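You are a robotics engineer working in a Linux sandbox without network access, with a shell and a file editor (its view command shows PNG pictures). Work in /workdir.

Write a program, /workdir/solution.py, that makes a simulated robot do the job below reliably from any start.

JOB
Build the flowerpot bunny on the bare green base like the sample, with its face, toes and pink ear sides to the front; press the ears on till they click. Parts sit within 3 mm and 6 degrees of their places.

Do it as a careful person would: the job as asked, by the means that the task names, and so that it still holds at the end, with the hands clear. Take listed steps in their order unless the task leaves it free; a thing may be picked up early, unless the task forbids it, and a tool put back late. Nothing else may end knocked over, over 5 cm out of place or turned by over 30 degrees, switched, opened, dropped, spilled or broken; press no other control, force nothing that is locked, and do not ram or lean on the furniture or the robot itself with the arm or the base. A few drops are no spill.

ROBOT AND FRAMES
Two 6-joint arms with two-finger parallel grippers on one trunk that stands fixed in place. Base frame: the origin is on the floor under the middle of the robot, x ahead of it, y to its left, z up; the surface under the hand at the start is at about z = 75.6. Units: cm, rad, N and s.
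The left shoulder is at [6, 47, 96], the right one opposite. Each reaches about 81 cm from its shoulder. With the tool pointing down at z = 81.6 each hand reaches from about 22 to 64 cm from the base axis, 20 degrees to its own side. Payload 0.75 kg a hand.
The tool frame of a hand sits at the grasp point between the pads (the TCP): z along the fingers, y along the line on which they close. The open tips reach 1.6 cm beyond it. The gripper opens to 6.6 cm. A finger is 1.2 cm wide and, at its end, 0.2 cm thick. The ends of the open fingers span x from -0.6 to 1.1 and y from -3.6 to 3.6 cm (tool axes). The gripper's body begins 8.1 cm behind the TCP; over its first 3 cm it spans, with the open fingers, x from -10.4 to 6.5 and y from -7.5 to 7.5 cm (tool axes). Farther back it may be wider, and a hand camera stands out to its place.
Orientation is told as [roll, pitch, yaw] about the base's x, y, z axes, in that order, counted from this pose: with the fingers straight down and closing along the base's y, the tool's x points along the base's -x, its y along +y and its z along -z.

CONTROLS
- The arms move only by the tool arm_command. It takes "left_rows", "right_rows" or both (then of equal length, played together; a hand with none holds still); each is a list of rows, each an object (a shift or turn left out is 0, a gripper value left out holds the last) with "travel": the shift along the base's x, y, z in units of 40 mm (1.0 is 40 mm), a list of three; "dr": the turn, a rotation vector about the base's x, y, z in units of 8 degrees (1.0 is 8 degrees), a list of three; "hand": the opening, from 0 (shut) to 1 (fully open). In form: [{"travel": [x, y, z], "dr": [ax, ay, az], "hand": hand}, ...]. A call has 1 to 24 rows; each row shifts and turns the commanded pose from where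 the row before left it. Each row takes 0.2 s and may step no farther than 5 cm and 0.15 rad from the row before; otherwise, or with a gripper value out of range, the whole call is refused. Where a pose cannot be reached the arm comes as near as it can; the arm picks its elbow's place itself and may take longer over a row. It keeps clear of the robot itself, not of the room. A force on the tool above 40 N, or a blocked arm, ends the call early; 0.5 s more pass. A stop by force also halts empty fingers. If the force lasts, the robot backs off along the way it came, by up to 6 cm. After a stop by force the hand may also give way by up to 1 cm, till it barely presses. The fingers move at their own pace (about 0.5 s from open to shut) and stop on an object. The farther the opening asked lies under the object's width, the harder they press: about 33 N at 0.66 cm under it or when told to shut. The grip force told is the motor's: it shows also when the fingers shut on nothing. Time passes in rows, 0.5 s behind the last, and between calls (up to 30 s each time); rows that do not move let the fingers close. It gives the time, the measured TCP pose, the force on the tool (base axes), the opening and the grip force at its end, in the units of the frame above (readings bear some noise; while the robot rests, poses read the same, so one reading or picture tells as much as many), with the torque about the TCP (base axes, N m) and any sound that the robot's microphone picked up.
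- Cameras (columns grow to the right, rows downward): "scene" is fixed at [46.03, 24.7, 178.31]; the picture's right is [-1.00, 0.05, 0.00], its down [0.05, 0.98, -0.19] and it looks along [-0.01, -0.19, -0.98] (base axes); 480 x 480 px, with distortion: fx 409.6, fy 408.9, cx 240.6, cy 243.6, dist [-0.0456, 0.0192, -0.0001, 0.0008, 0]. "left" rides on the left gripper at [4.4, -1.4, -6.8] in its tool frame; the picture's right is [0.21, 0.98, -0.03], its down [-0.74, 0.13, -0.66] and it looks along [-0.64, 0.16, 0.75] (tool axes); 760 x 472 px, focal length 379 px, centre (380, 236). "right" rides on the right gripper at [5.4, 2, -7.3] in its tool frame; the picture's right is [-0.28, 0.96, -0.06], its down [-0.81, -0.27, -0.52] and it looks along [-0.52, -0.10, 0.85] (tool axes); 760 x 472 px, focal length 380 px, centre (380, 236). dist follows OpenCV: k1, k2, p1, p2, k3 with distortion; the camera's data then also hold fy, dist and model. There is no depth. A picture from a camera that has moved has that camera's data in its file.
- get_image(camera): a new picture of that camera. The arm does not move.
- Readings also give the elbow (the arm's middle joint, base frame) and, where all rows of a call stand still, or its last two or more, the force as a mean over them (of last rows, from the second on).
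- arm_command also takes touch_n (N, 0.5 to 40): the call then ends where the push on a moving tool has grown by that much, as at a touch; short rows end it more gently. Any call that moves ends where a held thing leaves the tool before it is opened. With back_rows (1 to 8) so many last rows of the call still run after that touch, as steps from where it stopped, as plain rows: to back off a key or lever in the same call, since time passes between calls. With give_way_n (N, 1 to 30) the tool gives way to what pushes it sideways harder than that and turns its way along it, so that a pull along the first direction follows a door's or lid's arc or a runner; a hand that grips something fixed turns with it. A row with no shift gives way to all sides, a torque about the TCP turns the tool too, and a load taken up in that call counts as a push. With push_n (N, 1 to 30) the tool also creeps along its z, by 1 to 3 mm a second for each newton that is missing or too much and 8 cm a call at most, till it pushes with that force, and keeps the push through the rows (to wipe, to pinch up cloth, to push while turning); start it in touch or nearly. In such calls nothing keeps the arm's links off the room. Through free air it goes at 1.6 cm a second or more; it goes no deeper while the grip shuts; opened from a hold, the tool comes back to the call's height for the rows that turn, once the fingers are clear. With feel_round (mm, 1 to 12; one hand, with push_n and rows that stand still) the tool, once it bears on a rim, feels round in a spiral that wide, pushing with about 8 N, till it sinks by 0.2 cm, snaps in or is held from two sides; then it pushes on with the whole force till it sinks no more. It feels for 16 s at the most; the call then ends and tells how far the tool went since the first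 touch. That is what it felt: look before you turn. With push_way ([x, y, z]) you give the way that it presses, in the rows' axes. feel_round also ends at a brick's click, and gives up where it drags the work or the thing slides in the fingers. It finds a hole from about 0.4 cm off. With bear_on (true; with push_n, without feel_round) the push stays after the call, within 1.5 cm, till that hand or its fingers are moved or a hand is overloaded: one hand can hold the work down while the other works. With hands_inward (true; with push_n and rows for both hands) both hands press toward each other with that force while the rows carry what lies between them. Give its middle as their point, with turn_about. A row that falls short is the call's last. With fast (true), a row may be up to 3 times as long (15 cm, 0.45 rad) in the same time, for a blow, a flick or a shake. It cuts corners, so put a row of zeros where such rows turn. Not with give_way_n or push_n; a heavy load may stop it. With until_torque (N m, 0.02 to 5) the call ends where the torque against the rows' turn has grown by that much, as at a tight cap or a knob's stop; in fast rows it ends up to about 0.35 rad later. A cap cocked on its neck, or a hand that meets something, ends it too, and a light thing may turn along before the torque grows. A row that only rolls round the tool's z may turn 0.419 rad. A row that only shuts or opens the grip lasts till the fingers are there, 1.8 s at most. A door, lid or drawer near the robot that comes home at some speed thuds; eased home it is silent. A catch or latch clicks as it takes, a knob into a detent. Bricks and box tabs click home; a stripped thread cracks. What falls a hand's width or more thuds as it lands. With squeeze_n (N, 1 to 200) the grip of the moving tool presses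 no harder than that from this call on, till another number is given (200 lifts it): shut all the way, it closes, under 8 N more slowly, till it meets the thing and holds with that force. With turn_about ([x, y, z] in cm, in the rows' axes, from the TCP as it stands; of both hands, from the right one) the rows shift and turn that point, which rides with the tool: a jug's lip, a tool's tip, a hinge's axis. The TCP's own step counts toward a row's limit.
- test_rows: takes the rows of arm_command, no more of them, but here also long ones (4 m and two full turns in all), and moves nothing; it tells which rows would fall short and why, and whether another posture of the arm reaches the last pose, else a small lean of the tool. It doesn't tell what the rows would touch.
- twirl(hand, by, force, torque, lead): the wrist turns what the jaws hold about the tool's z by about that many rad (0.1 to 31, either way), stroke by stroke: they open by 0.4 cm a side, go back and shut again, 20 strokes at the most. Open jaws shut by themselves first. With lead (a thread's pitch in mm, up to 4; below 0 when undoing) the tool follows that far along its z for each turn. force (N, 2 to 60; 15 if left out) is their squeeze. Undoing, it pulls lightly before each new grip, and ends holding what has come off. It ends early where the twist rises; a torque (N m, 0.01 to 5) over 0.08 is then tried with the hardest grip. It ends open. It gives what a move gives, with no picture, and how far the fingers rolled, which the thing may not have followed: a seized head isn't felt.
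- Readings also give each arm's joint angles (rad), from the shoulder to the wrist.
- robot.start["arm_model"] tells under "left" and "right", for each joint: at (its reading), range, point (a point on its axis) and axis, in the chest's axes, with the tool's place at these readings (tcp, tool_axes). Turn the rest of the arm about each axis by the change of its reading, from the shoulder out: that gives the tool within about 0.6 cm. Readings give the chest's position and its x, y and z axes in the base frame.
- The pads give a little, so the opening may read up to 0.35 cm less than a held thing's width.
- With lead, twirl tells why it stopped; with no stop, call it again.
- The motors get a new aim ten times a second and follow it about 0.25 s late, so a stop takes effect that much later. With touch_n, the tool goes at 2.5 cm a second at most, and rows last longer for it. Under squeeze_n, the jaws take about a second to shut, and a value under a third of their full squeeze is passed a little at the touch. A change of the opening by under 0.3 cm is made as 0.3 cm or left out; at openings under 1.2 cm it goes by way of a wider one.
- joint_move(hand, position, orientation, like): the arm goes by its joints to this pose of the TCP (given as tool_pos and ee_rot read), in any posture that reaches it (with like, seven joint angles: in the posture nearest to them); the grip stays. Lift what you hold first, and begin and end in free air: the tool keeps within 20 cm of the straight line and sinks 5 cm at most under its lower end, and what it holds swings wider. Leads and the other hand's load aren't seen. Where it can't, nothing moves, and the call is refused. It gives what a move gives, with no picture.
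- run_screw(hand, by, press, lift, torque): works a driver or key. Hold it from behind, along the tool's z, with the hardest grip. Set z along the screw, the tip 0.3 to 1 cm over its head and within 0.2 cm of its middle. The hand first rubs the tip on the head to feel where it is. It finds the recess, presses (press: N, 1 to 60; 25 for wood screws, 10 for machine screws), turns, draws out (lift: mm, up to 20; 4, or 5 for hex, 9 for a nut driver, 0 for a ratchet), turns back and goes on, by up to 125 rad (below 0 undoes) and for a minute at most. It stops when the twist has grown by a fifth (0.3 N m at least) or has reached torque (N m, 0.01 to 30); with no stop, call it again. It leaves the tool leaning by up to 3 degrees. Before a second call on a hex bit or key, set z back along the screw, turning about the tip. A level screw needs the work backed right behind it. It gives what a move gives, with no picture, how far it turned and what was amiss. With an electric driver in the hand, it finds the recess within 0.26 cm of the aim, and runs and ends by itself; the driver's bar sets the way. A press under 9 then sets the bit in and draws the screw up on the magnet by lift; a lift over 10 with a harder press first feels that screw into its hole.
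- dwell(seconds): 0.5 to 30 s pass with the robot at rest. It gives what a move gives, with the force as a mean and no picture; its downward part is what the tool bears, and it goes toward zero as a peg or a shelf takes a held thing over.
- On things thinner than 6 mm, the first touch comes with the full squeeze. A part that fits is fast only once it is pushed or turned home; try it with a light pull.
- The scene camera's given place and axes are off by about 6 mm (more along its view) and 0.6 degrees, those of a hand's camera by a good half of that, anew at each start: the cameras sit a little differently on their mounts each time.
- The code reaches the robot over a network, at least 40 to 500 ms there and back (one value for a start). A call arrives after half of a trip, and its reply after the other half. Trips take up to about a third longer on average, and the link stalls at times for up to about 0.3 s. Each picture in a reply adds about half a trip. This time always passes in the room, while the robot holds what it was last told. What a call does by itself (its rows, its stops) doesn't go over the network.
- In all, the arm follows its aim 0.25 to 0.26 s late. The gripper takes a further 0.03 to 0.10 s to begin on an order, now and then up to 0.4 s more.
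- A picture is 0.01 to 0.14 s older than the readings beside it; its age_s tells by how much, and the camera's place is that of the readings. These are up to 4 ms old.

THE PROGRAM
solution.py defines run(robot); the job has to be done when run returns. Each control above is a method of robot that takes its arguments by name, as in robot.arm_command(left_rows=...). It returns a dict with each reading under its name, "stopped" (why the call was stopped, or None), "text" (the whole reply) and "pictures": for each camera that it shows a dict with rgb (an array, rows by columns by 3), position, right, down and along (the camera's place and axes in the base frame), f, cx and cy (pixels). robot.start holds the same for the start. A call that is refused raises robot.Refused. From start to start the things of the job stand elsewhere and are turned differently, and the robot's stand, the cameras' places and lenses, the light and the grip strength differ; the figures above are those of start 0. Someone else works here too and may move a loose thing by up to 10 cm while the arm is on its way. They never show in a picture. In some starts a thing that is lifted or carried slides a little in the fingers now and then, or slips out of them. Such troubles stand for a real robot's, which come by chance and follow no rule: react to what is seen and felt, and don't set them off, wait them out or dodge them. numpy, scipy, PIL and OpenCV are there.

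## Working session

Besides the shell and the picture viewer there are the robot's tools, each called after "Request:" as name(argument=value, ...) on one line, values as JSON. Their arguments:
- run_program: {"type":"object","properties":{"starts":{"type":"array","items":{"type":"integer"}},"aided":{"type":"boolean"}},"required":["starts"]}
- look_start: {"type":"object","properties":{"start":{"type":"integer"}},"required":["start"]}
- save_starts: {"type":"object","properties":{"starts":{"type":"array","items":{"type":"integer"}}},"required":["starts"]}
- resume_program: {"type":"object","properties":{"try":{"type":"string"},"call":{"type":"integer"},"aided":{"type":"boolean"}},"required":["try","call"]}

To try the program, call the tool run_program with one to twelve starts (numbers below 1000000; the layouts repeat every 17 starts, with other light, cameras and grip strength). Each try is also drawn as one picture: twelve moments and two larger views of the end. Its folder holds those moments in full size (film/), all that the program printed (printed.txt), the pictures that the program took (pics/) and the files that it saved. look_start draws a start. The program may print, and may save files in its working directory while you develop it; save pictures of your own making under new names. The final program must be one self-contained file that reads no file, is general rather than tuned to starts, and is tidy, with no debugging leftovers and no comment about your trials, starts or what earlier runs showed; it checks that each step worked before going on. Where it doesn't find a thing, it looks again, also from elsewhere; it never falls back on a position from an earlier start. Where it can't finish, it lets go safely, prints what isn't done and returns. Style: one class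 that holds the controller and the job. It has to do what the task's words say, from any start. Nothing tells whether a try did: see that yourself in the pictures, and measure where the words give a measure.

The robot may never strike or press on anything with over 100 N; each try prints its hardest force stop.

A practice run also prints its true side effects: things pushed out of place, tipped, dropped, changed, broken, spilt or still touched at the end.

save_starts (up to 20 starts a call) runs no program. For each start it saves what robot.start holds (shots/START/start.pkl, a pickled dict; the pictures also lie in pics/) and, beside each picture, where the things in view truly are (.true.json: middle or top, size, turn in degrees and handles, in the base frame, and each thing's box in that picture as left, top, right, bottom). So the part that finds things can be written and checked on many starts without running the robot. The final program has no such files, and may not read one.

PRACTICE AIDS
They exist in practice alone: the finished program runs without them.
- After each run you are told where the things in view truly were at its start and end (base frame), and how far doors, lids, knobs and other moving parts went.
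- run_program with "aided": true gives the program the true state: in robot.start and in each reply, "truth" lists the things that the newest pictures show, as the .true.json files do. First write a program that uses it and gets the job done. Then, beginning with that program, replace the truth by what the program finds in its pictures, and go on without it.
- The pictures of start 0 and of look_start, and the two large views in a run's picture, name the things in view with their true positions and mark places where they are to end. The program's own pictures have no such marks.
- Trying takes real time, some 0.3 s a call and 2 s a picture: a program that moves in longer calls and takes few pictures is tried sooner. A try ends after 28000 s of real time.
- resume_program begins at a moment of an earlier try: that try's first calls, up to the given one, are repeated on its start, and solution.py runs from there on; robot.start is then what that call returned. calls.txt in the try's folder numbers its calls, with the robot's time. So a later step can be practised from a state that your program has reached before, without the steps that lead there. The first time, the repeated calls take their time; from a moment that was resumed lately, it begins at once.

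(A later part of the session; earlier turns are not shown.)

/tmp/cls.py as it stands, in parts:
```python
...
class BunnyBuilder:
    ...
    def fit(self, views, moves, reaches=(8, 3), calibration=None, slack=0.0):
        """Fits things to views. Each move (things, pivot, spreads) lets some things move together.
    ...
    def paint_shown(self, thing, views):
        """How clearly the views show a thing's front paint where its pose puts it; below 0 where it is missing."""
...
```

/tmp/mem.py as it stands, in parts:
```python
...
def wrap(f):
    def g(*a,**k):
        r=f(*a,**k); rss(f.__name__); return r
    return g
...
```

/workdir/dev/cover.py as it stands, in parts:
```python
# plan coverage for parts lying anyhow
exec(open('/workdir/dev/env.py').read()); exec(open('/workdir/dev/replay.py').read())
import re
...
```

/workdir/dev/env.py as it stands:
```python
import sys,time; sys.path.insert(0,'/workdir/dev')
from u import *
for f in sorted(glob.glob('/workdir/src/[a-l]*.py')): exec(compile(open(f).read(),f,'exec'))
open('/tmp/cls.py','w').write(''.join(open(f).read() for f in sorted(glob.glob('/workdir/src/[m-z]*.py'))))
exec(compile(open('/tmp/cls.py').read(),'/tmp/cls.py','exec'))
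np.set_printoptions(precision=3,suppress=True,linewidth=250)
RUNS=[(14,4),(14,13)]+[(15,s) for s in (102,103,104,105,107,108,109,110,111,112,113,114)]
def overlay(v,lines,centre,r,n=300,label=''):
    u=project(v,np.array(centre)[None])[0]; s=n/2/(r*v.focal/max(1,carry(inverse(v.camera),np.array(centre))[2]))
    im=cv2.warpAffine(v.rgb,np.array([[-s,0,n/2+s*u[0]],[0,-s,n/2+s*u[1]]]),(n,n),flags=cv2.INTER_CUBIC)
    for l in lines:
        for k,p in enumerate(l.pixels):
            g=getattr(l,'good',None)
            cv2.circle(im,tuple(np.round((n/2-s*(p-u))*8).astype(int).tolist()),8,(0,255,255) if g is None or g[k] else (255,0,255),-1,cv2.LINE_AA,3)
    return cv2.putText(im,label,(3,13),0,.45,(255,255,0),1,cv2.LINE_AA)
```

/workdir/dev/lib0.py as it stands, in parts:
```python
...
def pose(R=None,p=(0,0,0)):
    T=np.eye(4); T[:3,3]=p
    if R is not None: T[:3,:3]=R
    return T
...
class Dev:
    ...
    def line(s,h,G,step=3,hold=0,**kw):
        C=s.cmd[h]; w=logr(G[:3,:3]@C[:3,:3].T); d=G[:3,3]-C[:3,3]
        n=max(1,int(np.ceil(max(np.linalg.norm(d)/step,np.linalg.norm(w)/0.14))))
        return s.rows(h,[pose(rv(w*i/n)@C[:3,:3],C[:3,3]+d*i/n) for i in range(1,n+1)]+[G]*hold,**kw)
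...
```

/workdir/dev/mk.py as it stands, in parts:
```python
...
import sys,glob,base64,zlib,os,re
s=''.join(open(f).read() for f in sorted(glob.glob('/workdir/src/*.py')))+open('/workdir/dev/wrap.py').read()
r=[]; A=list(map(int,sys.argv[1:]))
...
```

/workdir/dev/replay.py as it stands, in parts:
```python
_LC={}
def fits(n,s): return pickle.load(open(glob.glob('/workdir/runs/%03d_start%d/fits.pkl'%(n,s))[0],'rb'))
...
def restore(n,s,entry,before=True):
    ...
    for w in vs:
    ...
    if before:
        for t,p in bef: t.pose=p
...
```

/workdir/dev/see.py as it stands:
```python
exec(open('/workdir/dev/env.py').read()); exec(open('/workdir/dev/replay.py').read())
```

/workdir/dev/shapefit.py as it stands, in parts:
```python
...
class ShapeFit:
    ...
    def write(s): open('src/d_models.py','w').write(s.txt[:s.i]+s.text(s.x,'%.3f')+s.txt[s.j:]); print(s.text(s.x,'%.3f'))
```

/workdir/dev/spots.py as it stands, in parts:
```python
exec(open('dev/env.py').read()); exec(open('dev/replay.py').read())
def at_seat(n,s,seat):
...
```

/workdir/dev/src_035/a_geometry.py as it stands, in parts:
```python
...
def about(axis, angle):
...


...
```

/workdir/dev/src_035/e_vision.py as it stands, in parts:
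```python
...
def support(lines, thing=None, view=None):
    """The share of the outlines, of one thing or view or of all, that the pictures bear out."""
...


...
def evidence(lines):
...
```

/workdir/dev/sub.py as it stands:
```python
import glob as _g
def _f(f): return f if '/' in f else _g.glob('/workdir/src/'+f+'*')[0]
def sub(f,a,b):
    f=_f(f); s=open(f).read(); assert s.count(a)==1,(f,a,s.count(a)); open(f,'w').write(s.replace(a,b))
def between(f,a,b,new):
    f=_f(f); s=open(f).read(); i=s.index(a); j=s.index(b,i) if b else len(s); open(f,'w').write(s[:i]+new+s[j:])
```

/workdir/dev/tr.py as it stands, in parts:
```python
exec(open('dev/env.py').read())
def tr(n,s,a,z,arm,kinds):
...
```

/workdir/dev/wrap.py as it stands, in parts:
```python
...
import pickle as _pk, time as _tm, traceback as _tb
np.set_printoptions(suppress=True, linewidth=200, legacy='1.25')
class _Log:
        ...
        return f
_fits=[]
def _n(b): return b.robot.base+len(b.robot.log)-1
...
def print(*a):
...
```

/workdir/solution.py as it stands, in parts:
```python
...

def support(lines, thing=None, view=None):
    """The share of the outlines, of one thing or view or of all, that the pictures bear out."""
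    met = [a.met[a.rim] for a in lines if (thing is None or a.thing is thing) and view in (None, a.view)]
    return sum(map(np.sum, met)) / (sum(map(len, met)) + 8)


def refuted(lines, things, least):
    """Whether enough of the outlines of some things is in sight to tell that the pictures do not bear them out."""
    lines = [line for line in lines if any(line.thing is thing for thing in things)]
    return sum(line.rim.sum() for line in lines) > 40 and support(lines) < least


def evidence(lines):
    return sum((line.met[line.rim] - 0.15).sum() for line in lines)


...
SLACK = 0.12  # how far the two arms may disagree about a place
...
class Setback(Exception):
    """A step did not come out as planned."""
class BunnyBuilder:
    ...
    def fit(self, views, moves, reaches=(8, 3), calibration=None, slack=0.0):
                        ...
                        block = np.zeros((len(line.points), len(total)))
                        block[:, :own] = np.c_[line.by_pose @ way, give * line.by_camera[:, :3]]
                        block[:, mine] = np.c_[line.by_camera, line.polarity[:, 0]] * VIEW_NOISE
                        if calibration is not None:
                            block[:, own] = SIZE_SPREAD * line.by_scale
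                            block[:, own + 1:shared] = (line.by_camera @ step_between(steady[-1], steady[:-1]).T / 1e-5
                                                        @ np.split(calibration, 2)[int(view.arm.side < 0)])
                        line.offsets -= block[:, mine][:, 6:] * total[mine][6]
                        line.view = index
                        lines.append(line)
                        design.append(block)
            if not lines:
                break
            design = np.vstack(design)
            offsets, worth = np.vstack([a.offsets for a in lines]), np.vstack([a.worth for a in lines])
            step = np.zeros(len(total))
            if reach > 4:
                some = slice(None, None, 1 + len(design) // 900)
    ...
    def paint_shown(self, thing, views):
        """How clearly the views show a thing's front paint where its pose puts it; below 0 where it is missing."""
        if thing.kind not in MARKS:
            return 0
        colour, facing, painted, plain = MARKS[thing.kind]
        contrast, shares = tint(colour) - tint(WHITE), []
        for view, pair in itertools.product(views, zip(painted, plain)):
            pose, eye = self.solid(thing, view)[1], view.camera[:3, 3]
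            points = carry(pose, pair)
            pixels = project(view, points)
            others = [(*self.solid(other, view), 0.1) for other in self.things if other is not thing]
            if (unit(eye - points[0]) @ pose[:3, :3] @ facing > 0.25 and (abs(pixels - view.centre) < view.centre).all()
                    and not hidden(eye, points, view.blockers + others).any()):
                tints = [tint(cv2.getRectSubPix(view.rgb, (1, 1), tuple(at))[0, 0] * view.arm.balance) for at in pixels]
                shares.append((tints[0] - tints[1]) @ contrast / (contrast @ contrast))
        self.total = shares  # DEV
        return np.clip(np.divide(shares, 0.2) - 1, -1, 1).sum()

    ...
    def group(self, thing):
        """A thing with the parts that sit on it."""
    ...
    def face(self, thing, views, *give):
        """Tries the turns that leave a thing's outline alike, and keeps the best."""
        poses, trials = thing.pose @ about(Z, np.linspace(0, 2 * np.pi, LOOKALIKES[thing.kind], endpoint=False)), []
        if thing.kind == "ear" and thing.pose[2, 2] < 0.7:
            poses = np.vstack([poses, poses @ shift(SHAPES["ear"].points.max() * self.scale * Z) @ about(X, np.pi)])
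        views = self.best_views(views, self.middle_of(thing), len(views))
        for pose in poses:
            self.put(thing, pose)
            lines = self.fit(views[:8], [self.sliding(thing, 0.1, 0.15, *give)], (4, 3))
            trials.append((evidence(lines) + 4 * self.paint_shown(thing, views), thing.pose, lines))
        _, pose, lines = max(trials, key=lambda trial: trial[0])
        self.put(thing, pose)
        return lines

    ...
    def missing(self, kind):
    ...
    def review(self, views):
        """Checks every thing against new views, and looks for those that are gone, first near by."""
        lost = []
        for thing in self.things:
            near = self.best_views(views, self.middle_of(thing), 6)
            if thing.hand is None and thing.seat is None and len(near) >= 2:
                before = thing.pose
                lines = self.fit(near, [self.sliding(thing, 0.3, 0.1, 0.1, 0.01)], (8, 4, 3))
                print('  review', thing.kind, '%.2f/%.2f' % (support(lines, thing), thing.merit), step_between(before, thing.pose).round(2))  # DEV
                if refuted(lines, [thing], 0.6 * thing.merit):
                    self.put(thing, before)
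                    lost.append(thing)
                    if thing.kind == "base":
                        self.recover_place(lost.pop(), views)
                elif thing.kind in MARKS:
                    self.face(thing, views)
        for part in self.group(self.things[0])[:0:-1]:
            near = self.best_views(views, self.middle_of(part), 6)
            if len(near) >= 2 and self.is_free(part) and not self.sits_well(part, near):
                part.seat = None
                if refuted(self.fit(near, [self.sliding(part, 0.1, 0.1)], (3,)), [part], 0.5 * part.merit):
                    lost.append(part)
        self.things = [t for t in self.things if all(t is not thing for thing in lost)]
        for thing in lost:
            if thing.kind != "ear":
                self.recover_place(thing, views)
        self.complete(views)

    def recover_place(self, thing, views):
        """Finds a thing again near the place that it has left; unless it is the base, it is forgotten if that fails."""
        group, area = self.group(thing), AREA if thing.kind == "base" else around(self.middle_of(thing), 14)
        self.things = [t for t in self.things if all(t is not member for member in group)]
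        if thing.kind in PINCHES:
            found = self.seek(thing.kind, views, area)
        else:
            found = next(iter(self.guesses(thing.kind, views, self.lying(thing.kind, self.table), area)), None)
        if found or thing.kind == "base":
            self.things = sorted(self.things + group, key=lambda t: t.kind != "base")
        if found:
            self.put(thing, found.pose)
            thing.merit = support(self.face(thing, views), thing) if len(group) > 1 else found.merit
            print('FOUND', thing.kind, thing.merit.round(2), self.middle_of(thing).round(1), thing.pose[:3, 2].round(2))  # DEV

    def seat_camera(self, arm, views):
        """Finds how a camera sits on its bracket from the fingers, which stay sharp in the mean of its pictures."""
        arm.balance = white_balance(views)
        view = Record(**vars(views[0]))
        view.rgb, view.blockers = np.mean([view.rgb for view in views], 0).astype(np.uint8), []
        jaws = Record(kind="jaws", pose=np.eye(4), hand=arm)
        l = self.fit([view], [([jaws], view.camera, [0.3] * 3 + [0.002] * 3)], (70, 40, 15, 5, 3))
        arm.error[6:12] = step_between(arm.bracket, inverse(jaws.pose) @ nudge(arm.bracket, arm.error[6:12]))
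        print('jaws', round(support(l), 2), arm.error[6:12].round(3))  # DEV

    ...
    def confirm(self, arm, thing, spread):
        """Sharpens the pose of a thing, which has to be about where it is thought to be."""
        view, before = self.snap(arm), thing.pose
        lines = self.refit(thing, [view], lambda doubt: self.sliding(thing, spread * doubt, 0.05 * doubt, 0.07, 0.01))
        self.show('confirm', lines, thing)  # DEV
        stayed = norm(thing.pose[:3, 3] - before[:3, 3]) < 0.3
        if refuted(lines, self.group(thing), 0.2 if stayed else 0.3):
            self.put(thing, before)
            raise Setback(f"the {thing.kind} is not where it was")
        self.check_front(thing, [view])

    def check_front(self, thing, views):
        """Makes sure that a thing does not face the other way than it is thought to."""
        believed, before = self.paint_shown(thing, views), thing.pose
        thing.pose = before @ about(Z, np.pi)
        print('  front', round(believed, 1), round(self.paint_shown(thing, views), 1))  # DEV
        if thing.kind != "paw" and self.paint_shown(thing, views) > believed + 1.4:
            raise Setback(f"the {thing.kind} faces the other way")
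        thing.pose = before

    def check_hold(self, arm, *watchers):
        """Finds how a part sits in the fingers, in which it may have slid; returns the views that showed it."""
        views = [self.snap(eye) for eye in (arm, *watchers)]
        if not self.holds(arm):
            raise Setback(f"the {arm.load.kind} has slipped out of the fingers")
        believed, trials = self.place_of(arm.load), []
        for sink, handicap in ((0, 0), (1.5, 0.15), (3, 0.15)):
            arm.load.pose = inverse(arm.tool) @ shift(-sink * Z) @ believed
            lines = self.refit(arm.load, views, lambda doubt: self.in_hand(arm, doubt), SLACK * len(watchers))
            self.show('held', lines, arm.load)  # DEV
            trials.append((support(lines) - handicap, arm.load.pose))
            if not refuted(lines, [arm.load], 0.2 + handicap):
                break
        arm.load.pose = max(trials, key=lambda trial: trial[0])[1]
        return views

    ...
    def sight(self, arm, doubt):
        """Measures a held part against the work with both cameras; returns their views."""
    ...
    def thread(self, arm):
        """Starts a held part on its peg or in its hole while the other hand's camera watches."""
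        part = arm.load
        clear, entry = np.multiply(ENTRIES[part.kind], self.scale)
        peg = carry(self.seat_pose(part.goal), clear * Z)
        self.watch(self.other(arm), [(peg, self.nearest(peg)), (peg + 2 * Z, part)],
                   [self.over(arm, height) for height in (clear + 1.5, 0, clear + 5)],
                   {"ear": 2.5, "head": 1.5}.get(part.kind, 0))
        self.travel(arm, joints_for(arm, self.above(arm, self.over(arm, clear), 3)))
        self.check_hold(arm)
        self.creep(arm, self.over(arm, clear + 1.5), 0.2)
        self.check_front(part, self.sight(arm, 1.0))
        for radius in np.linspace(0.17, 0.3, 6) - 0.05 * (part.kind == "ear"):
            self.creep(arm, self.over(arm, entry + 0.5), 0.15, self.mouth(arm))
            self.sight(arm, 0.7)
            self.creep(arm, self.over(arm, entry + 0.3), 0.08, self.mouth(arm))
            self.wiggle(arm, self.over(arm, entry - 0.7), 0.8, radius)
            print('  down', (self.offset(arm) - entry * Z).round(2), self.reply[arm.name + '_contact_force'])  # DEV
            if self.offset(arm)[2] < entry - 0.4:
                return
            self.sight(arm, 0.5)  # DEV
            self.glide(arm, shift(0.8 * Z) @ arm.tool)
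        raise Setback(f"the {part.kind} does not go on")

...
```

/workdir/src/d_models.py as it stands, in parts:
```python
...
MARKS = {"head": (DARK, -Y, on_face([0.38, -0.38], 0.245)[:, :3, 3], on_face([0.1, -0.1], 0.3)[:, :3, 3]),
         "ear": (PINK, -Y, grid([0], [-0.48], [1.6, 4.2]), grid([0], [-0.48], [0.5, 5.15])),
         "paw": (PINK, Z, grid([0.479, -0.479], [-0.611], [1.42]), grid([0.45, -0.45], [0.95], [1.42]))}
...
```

View /workdir/v/a.png

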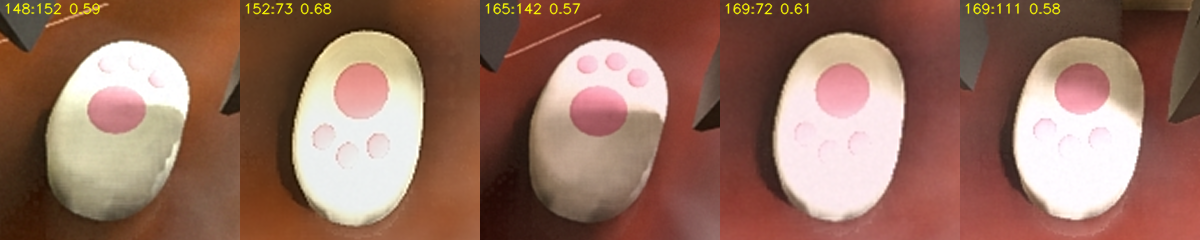

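```bash
cd /workdir && cat > /tmp/t.py <<'EOF'
exec(open('dev/env.py').read()); exec(open('dev/replay.py').read())
import collections
D=collections.defaultdict(list)
for n in eval(sys.argv[1]):
  for d in sorted(glob.glob('runs/%03d_start*/fits.pkl'%n)):
    s=int(d.split('start')[1].split('/')[0]); _LC.clear()
    for e in fits(n,s):
        if e[1] not in('confirm','sight') or pickle.loads(e[2])[1].kind not in MARKS: continue
        b,t,V,moves,a=restore(n,s,e,False); o=[]
        for p in t.pose@about(Z,[0,np.pi]):
            t.pose=p; L=b.fit(V,[([t],p,0)],(3,),slack=.12*(len(V)==2)); o.append((evidence(L),b.paint_shown(t,V),support(L)))
        if o[0][2]>.2: D[t.kind,e[1]].append((*np.subtract(*o),s,e[0]))
for k,v in sorted(D.items()):
    v=np.array(v); m=v[:,0]+4*v[:,1]; i=np.argsort(m)[:4]; print(k,len(v),'pct',np.percentile(m,[10,50]).round(),'worst',m[i].round(1),v[i][:,3:].astype(int).tolist())
EOF
(timeout 570 python3 /tmp/t.py "[34]" > /tmp/p34.txt 2>&1 &) ; timeout 570 python3 /tmp/t.py "[27,35]"; cat /tmp/p34.txt
```

```text
('ear', 'confirm') 143 pct [-4.  5.] worst [-13.2 -13.   -9.9  -8.8] [[182, 447], [149, 500], [171, 378], [146, 492]]
('ear', 'sight') 347 pct [ 8. 19.] worst [-9.1 -8.9 -0.3  0.3] [[182, 477], [182, 474], [182, 470], [182, 495]]
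('head', 'confirm') 52 pct [-1. 14.] worst [-5.7 -3.9 -3.  -1.9] [[149, 465], [166, 419], [184, 206], [178, 226]]
('head', 'sight') 44 pct [14. 23.] worst [ 2.9  6.  12.4 12.9] [[181, 219], [181, 216], [147, 555], [178, 246]]
('paw', 'confirm') 134 pct [19. 46.] worst [-0.2  0.2  1.5  4.1] [[154, 106], [178, 73], [184, 76], [148, 149]]
('paw', 'sight') 106 pct [47. 61.] worst [35.3 38.8 39.9 40.1] [[183, 90], [146, 228], [166, 222], [132, 119]]
('ear', 'confirm') 59 pct [0. 6.] worst [-3.5 -1.8 -1.2 -1. ] [[167, 327], [167, 330], [170, 316], [169, 309]]
('ear', 'sight') 161 pct [10. 21.] worst [4.5 5.2 6.  6.5] [[176, 452], [176, 412], [176, 460], [176, 420]]
('head', 'confirm') 31 pct [ 1. 15.] worst [-1.9 -0.2  0.8  1.3] [[174, 320], [170, 283], [173, 325], [175, 266]]
('head', 'sight') 26 pct [11. 23.] worst [ 1.4  7.5  9.8 12.4] [[176, 383], [176, 380], [174, 334], [173, 343]]
('paw', 'confirm') 73 pct [18. 51.] worst [-0.3  1.6  2.3  8.5] [[162, 75], [176, 208], [169, 107], [162, 78]]
('paw', 'sight') 48 pct [40. 63.] worst [32.7 32.9 35.8 35.9] [[169, 128], [173, 165], [173, 168], [169, 89]]
```

```bash
cd /workdir && cat > /tmp/e15.py <<'EOF'
exec(open('/workdir/dev/sub.py').read())
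between('r_','''        believed, before = self.paint_shown''','''    def check_hold''','''        before, shown = thing.pose, []
        for pose in before @ about(Z, [0, np.pi]):
            thing.pose = pose
            lines = self.fit(views, [([thing], pose, 0)], (3,), slack=SLACK * (len(views) - 1))
            shown.append(evidence(lines) + self.paint_shown(thing, views))
        print('  front', np.round(shown, 1))  # DEV
        if shown[1] > shown[0] + 15:
            raise Setback(f"the {thing.kind} faces the other way")
        thing.pose = before

''')
sub('r_','''        self.check_front(thing, [view])
''','''        if thing.kind in MARKS:
            self.check_front(thing, [view])
''')
sub('r_','''        self.check_front(part, self.sight(arm, 1.0))
''','''        views = self.sight(arm, 1.0)
        if part.kind in MARKS:
            self.check_front(part, views)
''')
sub('o_','return np.clip(np.divide(shares, 0.2) - 1, -1, 1).sum()','return 4 * np.clip(np.divide(shares, 0.2) - 1, -1, 1).sum()')
sub('o_','evidence(lines) + 4 * self.paint_shown','evidence(lines) + self.paint_shown')
sub('o_','''"""How clearly the views show a thing's front paint where its pose puts it; below 0 where it is missing."""''','''"""The evidence in some views of a thing's front paint where its pose puts it; below 0 where it is missing."""''')
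between('e_','def support(','def refuted','''def support(lines):
    """The share of some outlines that the pictures bear out."""
    return sum(line.met[line.rim].sum() for line in lines) / (sum(line.rim.sum() for line in lines) + 8)


''')
sub('e_','''def evidence(lines):
''','''def evidence(lines):
    """How many points of some outlines the pictures bear out beyond what chance gives."""
''')
sub('n_','line.view = index\n','line.view = index  # DEV\n')
sub('o_','''            thing.merit = support(self.face(thing, views), thing) if len(group) > 1 else found.merit
''','''            thing.merit = support(self.face(thing, views)) if len(group) > 1 else found.merit
''')
sub('o_','''refuted(lines, [thing], 0.6 * thing.merit)''','''refuted(lines, self.group(thing), 0.6 * thing.merit)''')
sub('o_','        l = self.fit([view], [([jaws]','        self.fit([view], [([jaws]')
sub('o_',"print('jaws', round(support(l), 2), ","print('jaws', ")
sub('/workdir/dev/wrap.py','_fits=[]','''_support=support
def support(lines,thing=None,view=None): return _support([a for a in lines if (thing is None or a.thing is thing) and view in (None,a.view)])
_fits=[]''')
sub('/workdir/dev/env.py','np.set_printoptions(','''_support=support
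def support(lines,thing=None,view=None): return _support([a for a in lines if (thing is None or a.thing is thing) and view in (None,a.view)])
np.set_printoptions(''')
EOF
python3 /tmp/e15.py; cat > dev/final.py <<'EOF'
import glob,re,ast,sys,collections
s=''.join(l for f in sorted(glob.glob('/workdir/src/*.py')) for l in open(f) if not l.rstrip().endswith('# DEV'))
compile(s,'s','exec'); open(sys.argv[1] if sys.argv[1:] else '/workdir/solution.py','w').write(s)
for i,l in enumerate(s.splitlines(),1):
    if len(l)>120 or l!=l.rstrip(): print('long',i,l)
c=collections.Counter(re.findall(r'[A-Za-z_]\w*',s)); t=ast.parse(s)
for n in ast.walk(t):
    nm=n.name if isinstance(n,ast.FunctionDef) else n.id if isinstance(n,ast.Name) and isinstance(n.ctx,ast.Store) else n.attr if isinstance(n,ast.Attribute) and isinstance(n.ctx,ast.Store) else None
    if nm and c[nm]<2: print('unused',nm)
    if isinstance(n,ast.FunctionDef):
        used={x.id for x in ast.walk(n) if isinstance(x,ast.Name) and isinstance(x.ctx,ast.Load)}
        for v in {x.id for x in ast.walk(n) if isinstance(x,ast.Name) and isinstance(x.ctx,ast.Store)}|{a.arg for a in n.args.args}:
            if v not in used and v not in('_','self'): print('unused local',n.name,v)
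print(len(s.splitlines()),'lines;',s.count('print('),'prints')
EOF
python3 dev/final.py /tmp/final.py; cat runs/03[45]_start*/out.txt | grep "review base" | awk '{print $3}' | sort | head -5
```

```text
long 602         rays = np.float32(lens @ (line.points[mine] - view.camera[:3, 3]).T)[..., None] + np.float32(lens @ offsets.T)[:, None]
long 774             rows += [{"travel": (step[:3] / count / 4).tolist(), "dr": np.degrees(step[3:] / count / 8).tolist()}] * count
long 797         """Glides to a pose in free air, a few times if need be, learning the joints' sag, till a tool point is there."""
long 979         return [thing] + sorted((t for t in self.things if t.seat is not None and t.kind in riders), key=lambda t: t.seat)
long 1045             thing = Record(kind=kind, pose=shift(place) @ start, hand=None, seat=None, goal=None, clicked=False, failures=0)
long 1197         self.table, self.tabletop, self.doubt = calibrate(self.arms, [self.register(view) for view in views], self.table)
long 1221         corners = np.vstack([self.tabletop, *[carry(self.solid(t)[1], SHAPES[t.kind].points)[:, :2] for t in self.things]])
long 1347         sights = np.broadcast_arrays(cameras[:, :3, 3] - target, (tool_at(mate, other_q[0]) @ mate.bracket)[:3, 3] - target)
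long 1387         ways += [[arm.q + h * lift, (arm.q + goal + REST) / 3 + 0.3 * lift + self.random.normal(0, 0.2, 6), goal + h * lift]
long 1597         lines = self.fit(views, [self.in_hand(arm, doubt), *self.on_base(arm.load.goal, doubt)], (12, 5, 3, 3), slack=SLACK)
long 1628         """Swivels the head by its peg into line with a held ear; returns the side shift that keeps it so under a push."""
long 1687         """Shuts a hand, with room to straighten it, on a seated part; returns the arm and the part's pose on its tool."""
long 1772         loose = [arm.load for arm in self.arms if arm.load] or [t for t in self.things if t.kind == kind and t.seat is None]
unused __init__
1855 lines; 3 prints
0.62/0.60
0.63/0.57
0.66/0.65
0.66/0.68
0.68/0.59
```

```bash
cd /workdir && python3 dev/final.py /tmp/final.py && wc -l /tmp/final.py src/*.py && cat dev/sub.py && cat dev/final.py
```

```text
long 602         rays = np.float32(lens @ (line.points[mine] - view.camera[:3, 3]).T)[..., None] + np.float32(lens @ offsets.T)[:, None]
long 774             rows += [{"travel": (step[:3] / count / 4).tolist(), "dr": np.degrees(step[3:] / count / 8).tolist()}] * count
long 797         """Glides to a pose in free air, a few times if need be, learning the joints' sag, till a tool point is there."""
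long 979         return [thing] + sorted((t for t in self.things if t.seat is not None and t.kind in riders), key=lambda t: t.seat)
long 1045             thing = Record(kind=kind, pose=shift(place) @ start, hand=None, seat=None, goal=None, clicked=False, failures=0)
long 1197         self.table, self.tabletop, self.doubt = calibrate(self.arms, [self.register(view) for view in views], self.table)
long 1221         corners = np.vstack([self.tabletop, *[carry(self.solid(t)[1], SHAPES[t.kind].points)[:, :2] for t in self.things]])
long 1347         sights = np.broadcast_arrays(cameras[:, :3, 3] - target, (tool_at(mate, other_q[0]) @ mate.bracket)[:3, 3] - target)
long 1387         ways += [[arm.q + h * lift, (arm.q + goal + REST) / 3 + 0.3 * lift + self.random.normal(0, 0.2, 6), goal + h * lift]
long 1597         lines = self.fit(views, [self.in_hand(arm, doubt), *self.on_base(arm.load.goal, doubt)], (12, 5, 3, 3), slack=SLACK)
long 1628         """Swivels the head by its peg into line with a held ear; returns the side shift that keeps it so under a push."""
long 1687         """Shuts a hand, with room to straighten it, on a seated part; returns the arm and the part's pose on its tool."""
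long 1772         loose = [arm.load for arm in self.arms if arm.load] or [t for t in self.things if t.kind == kind and t.seat is None]
unused __init__
1855 lines; 3 prints
  1855 /tmp/final.py
   152 src/a_geometry.py
   135 src/c_calibration.py
   102 src/d_models.py
   229 src/e_vision.py
    72 src/f_grips.py
   145 src/m_motion.py
   106 src/n_seeing.py
   316 src/o_survey.py
   169 src/p_planning.py
   464 src/r_job.py
  3745 total
import glob as _g
def _f(f): return f if '/' in f else _g.glob('/workdir/src/'+f+'*')[0]
def sub(f,a,b):
    f=_f(f); s=open(f).read(); assert s.count(a)==1,(f,a,s.count(a)); open(f,'w').write(s.replace(a,b))
def between(f,a,b,new):
    f=_f(f); s=open(f).read(); i=s.index(a); j=s.index(b,i) if b else len(s); open(f,'w').write(s[:i]+new+s[j:])
import glob,re,ast,sys,collections
s=''.join(l for f in sorted(glob.glob('/workdir/src/*.py')) for l in open(f) if not l.rstrip().endswith('# DEV'))
compile(s,'s','exec'); open(sys.argv[1] if sys.argv[1:] else '/workdir/solution.py','w').write(s)
for i,l in enumerate(s.splitlines(),1):
    if len(l)>120 or l!=l.rstrip(): print('long',i,l)
c=collections.Counter(re.findall(r'[A-Za-z_]\w*',s)); t=ast.parse(s)
for n in ast.walk(t):
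    nm=n.name if isinstance(n,ast.FunctionDef) else n.id if isinstance(n,ast.Name) and isinstance(n.ctx,ast.Store) else n.attr if isinstance(n,ast.Attribute) and isinstance(n.ctx,ast.Store) else None
    if nm and c[nm]<2: print('unused',nm)
    if isinstance(n,ast.FunctionDef):
        used={x.id for x in ast.walk(n) if isinstance(x,ast.Name) and isinstance(x.ctx,ast.Load)}
        for v in {x.id for x in ast.walk(n) if isinstance(x,ast.Name) and isinstance(x.ctx,ast.Store)}|{a.arg for a in n.args.args}:
            if v not in used and v not in('_','self'): print('unused local',n.name,v)
print(len(s.splitlines()),'lines;',s.count('print('),'prints')
```

```bash
cd /workdir && awk 'length > 120 {print FILENAME": "FNR": "$0}' src/*.py
```

```text
src/e_vision.py: 215:         rays = np.float32(lens @ (line.points[mine] - view.camera[:3, 3]).T)[..., None] + np.float32(lens @ offsets.T)[:, None]
src/m_motion.py: 86:             rows += [{"travel": (step[:3] / count / 4).tolist(), "dr": np.degrees(step[3:] / count / 8).tolist()}] * count
src/m_motion.py: 109:         """Glides to a pose in free air, a few times if need be, learning the joints' sag, till a tool point is there."""
src/m_motion.py: 136:         print('  BEAR', force, np.round(aside, 3), (carry(arm.tool, point) - places[6]).round(3), self.reply[arm.name + '_contact_force'])  # DEV
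src/o_survey.py: 45:         return [thing] + sorted((t for t in self.things if t.seat is not None and t.kind in riders), key=lambda t: t.seat)
src/o_survey.py: 111:             thing = Record(kind=kind, pose=shift(place) @ start, hand=None, seat=None, goal=None, clicked=False, failures=0)
src/o_survey.py: 135:         print('find', kind, ['%.2f/%.2f' % (t.merit, t.score) for t in found], 'others', ['%.2f/%.2f' % (m, t.score) for m, t in trials if self.room_at(self.middle_of(t)) > .25][:6])  # DEV
src/o_survey.py: 190:             print('ON BASE', kind, part.seat, part.merit.round(2), self.middle_of(part).round(1), part.pose[:3, 2].round(2))  # DEV
src/o_survey.py: 219:                 print('  review', thing.kind, '%.2f/%.2f' % (support(lines, thing), thing.merit), step_between(before, thing.pose).round(2))  # DEV
src/o_survey.py: 252:             print('FOUND', thing.kind, thing.merit.round(2), self.middle_of(thing).round(1), thing.pose[:3, 2].round(2))  # DEV
src/o_survey.py: 269:         self.table, self.tabletop, self.doubt = calibrate(self.arms, [self.register(view) for view in views], self.table)
src/o_survey.py: 293:         corners = np.vstack([self.tabletop, *[carry(self.solid(t)[1], SHAPES[t.kind].points)[:, :2] for t in self.things]])
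src/p_planning.py: 104:         sights = np.broadcast_arrays(cameras[:, :3, 3] - target, (tool_at(mate, other_q[0]) @ mate.bracket)[:3, 3] - target)
src/p_planning.py: 123:         print('  viewpoint %.2f dist %.0f dip %.0f front %.2f' % (least, distance[choice], np.degrees(dip[choice]), unit(sights[0][choice]) @ unit(front)))  # DEV
src/p_planning.py: 145:         ways += [[arm.q + h * lift, (arm.q + goal + REST) / 3 + 0.3 * lift + self.random.normal(0, 0.2, 6), goal + h * lift]
src/r_job.py: 92:         print('  sits', part.kind, '%.2f' % support(lines, part), miss[:5].round(2), 'twist %.1f' % np.degrees(self.twist(part)))  # DEV
src/r_job.py: 197:         lines = self.fit(views, [self.in_hand(arm, doubt), *self.on_base(arm.load.goal, doubt)], (12, 5, 3, 3), slack=SLACK)
src/r_job.py: 199:         print('  offset', before.round(2), self.offset(arm).round(2), np.degrees(step_between(self.over(arm, 0), arm.tool)[3:]).round(1))  # DEV
src/r_job.py: 232:         """Swivels the head by its peg into line with a held ear; returns the side shift that keeps it so under a push."""
src/r_job.py: 293:         """Shuts a hand, with room to straighten it, on a seated part; returns the arm and the part's pose on its tool."""
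src/r_job.py: 379:         loose = [arm.load for arm in self.arms if arm.load] or [t for t in self.things if t.kind == kind and t.seat is None]
```

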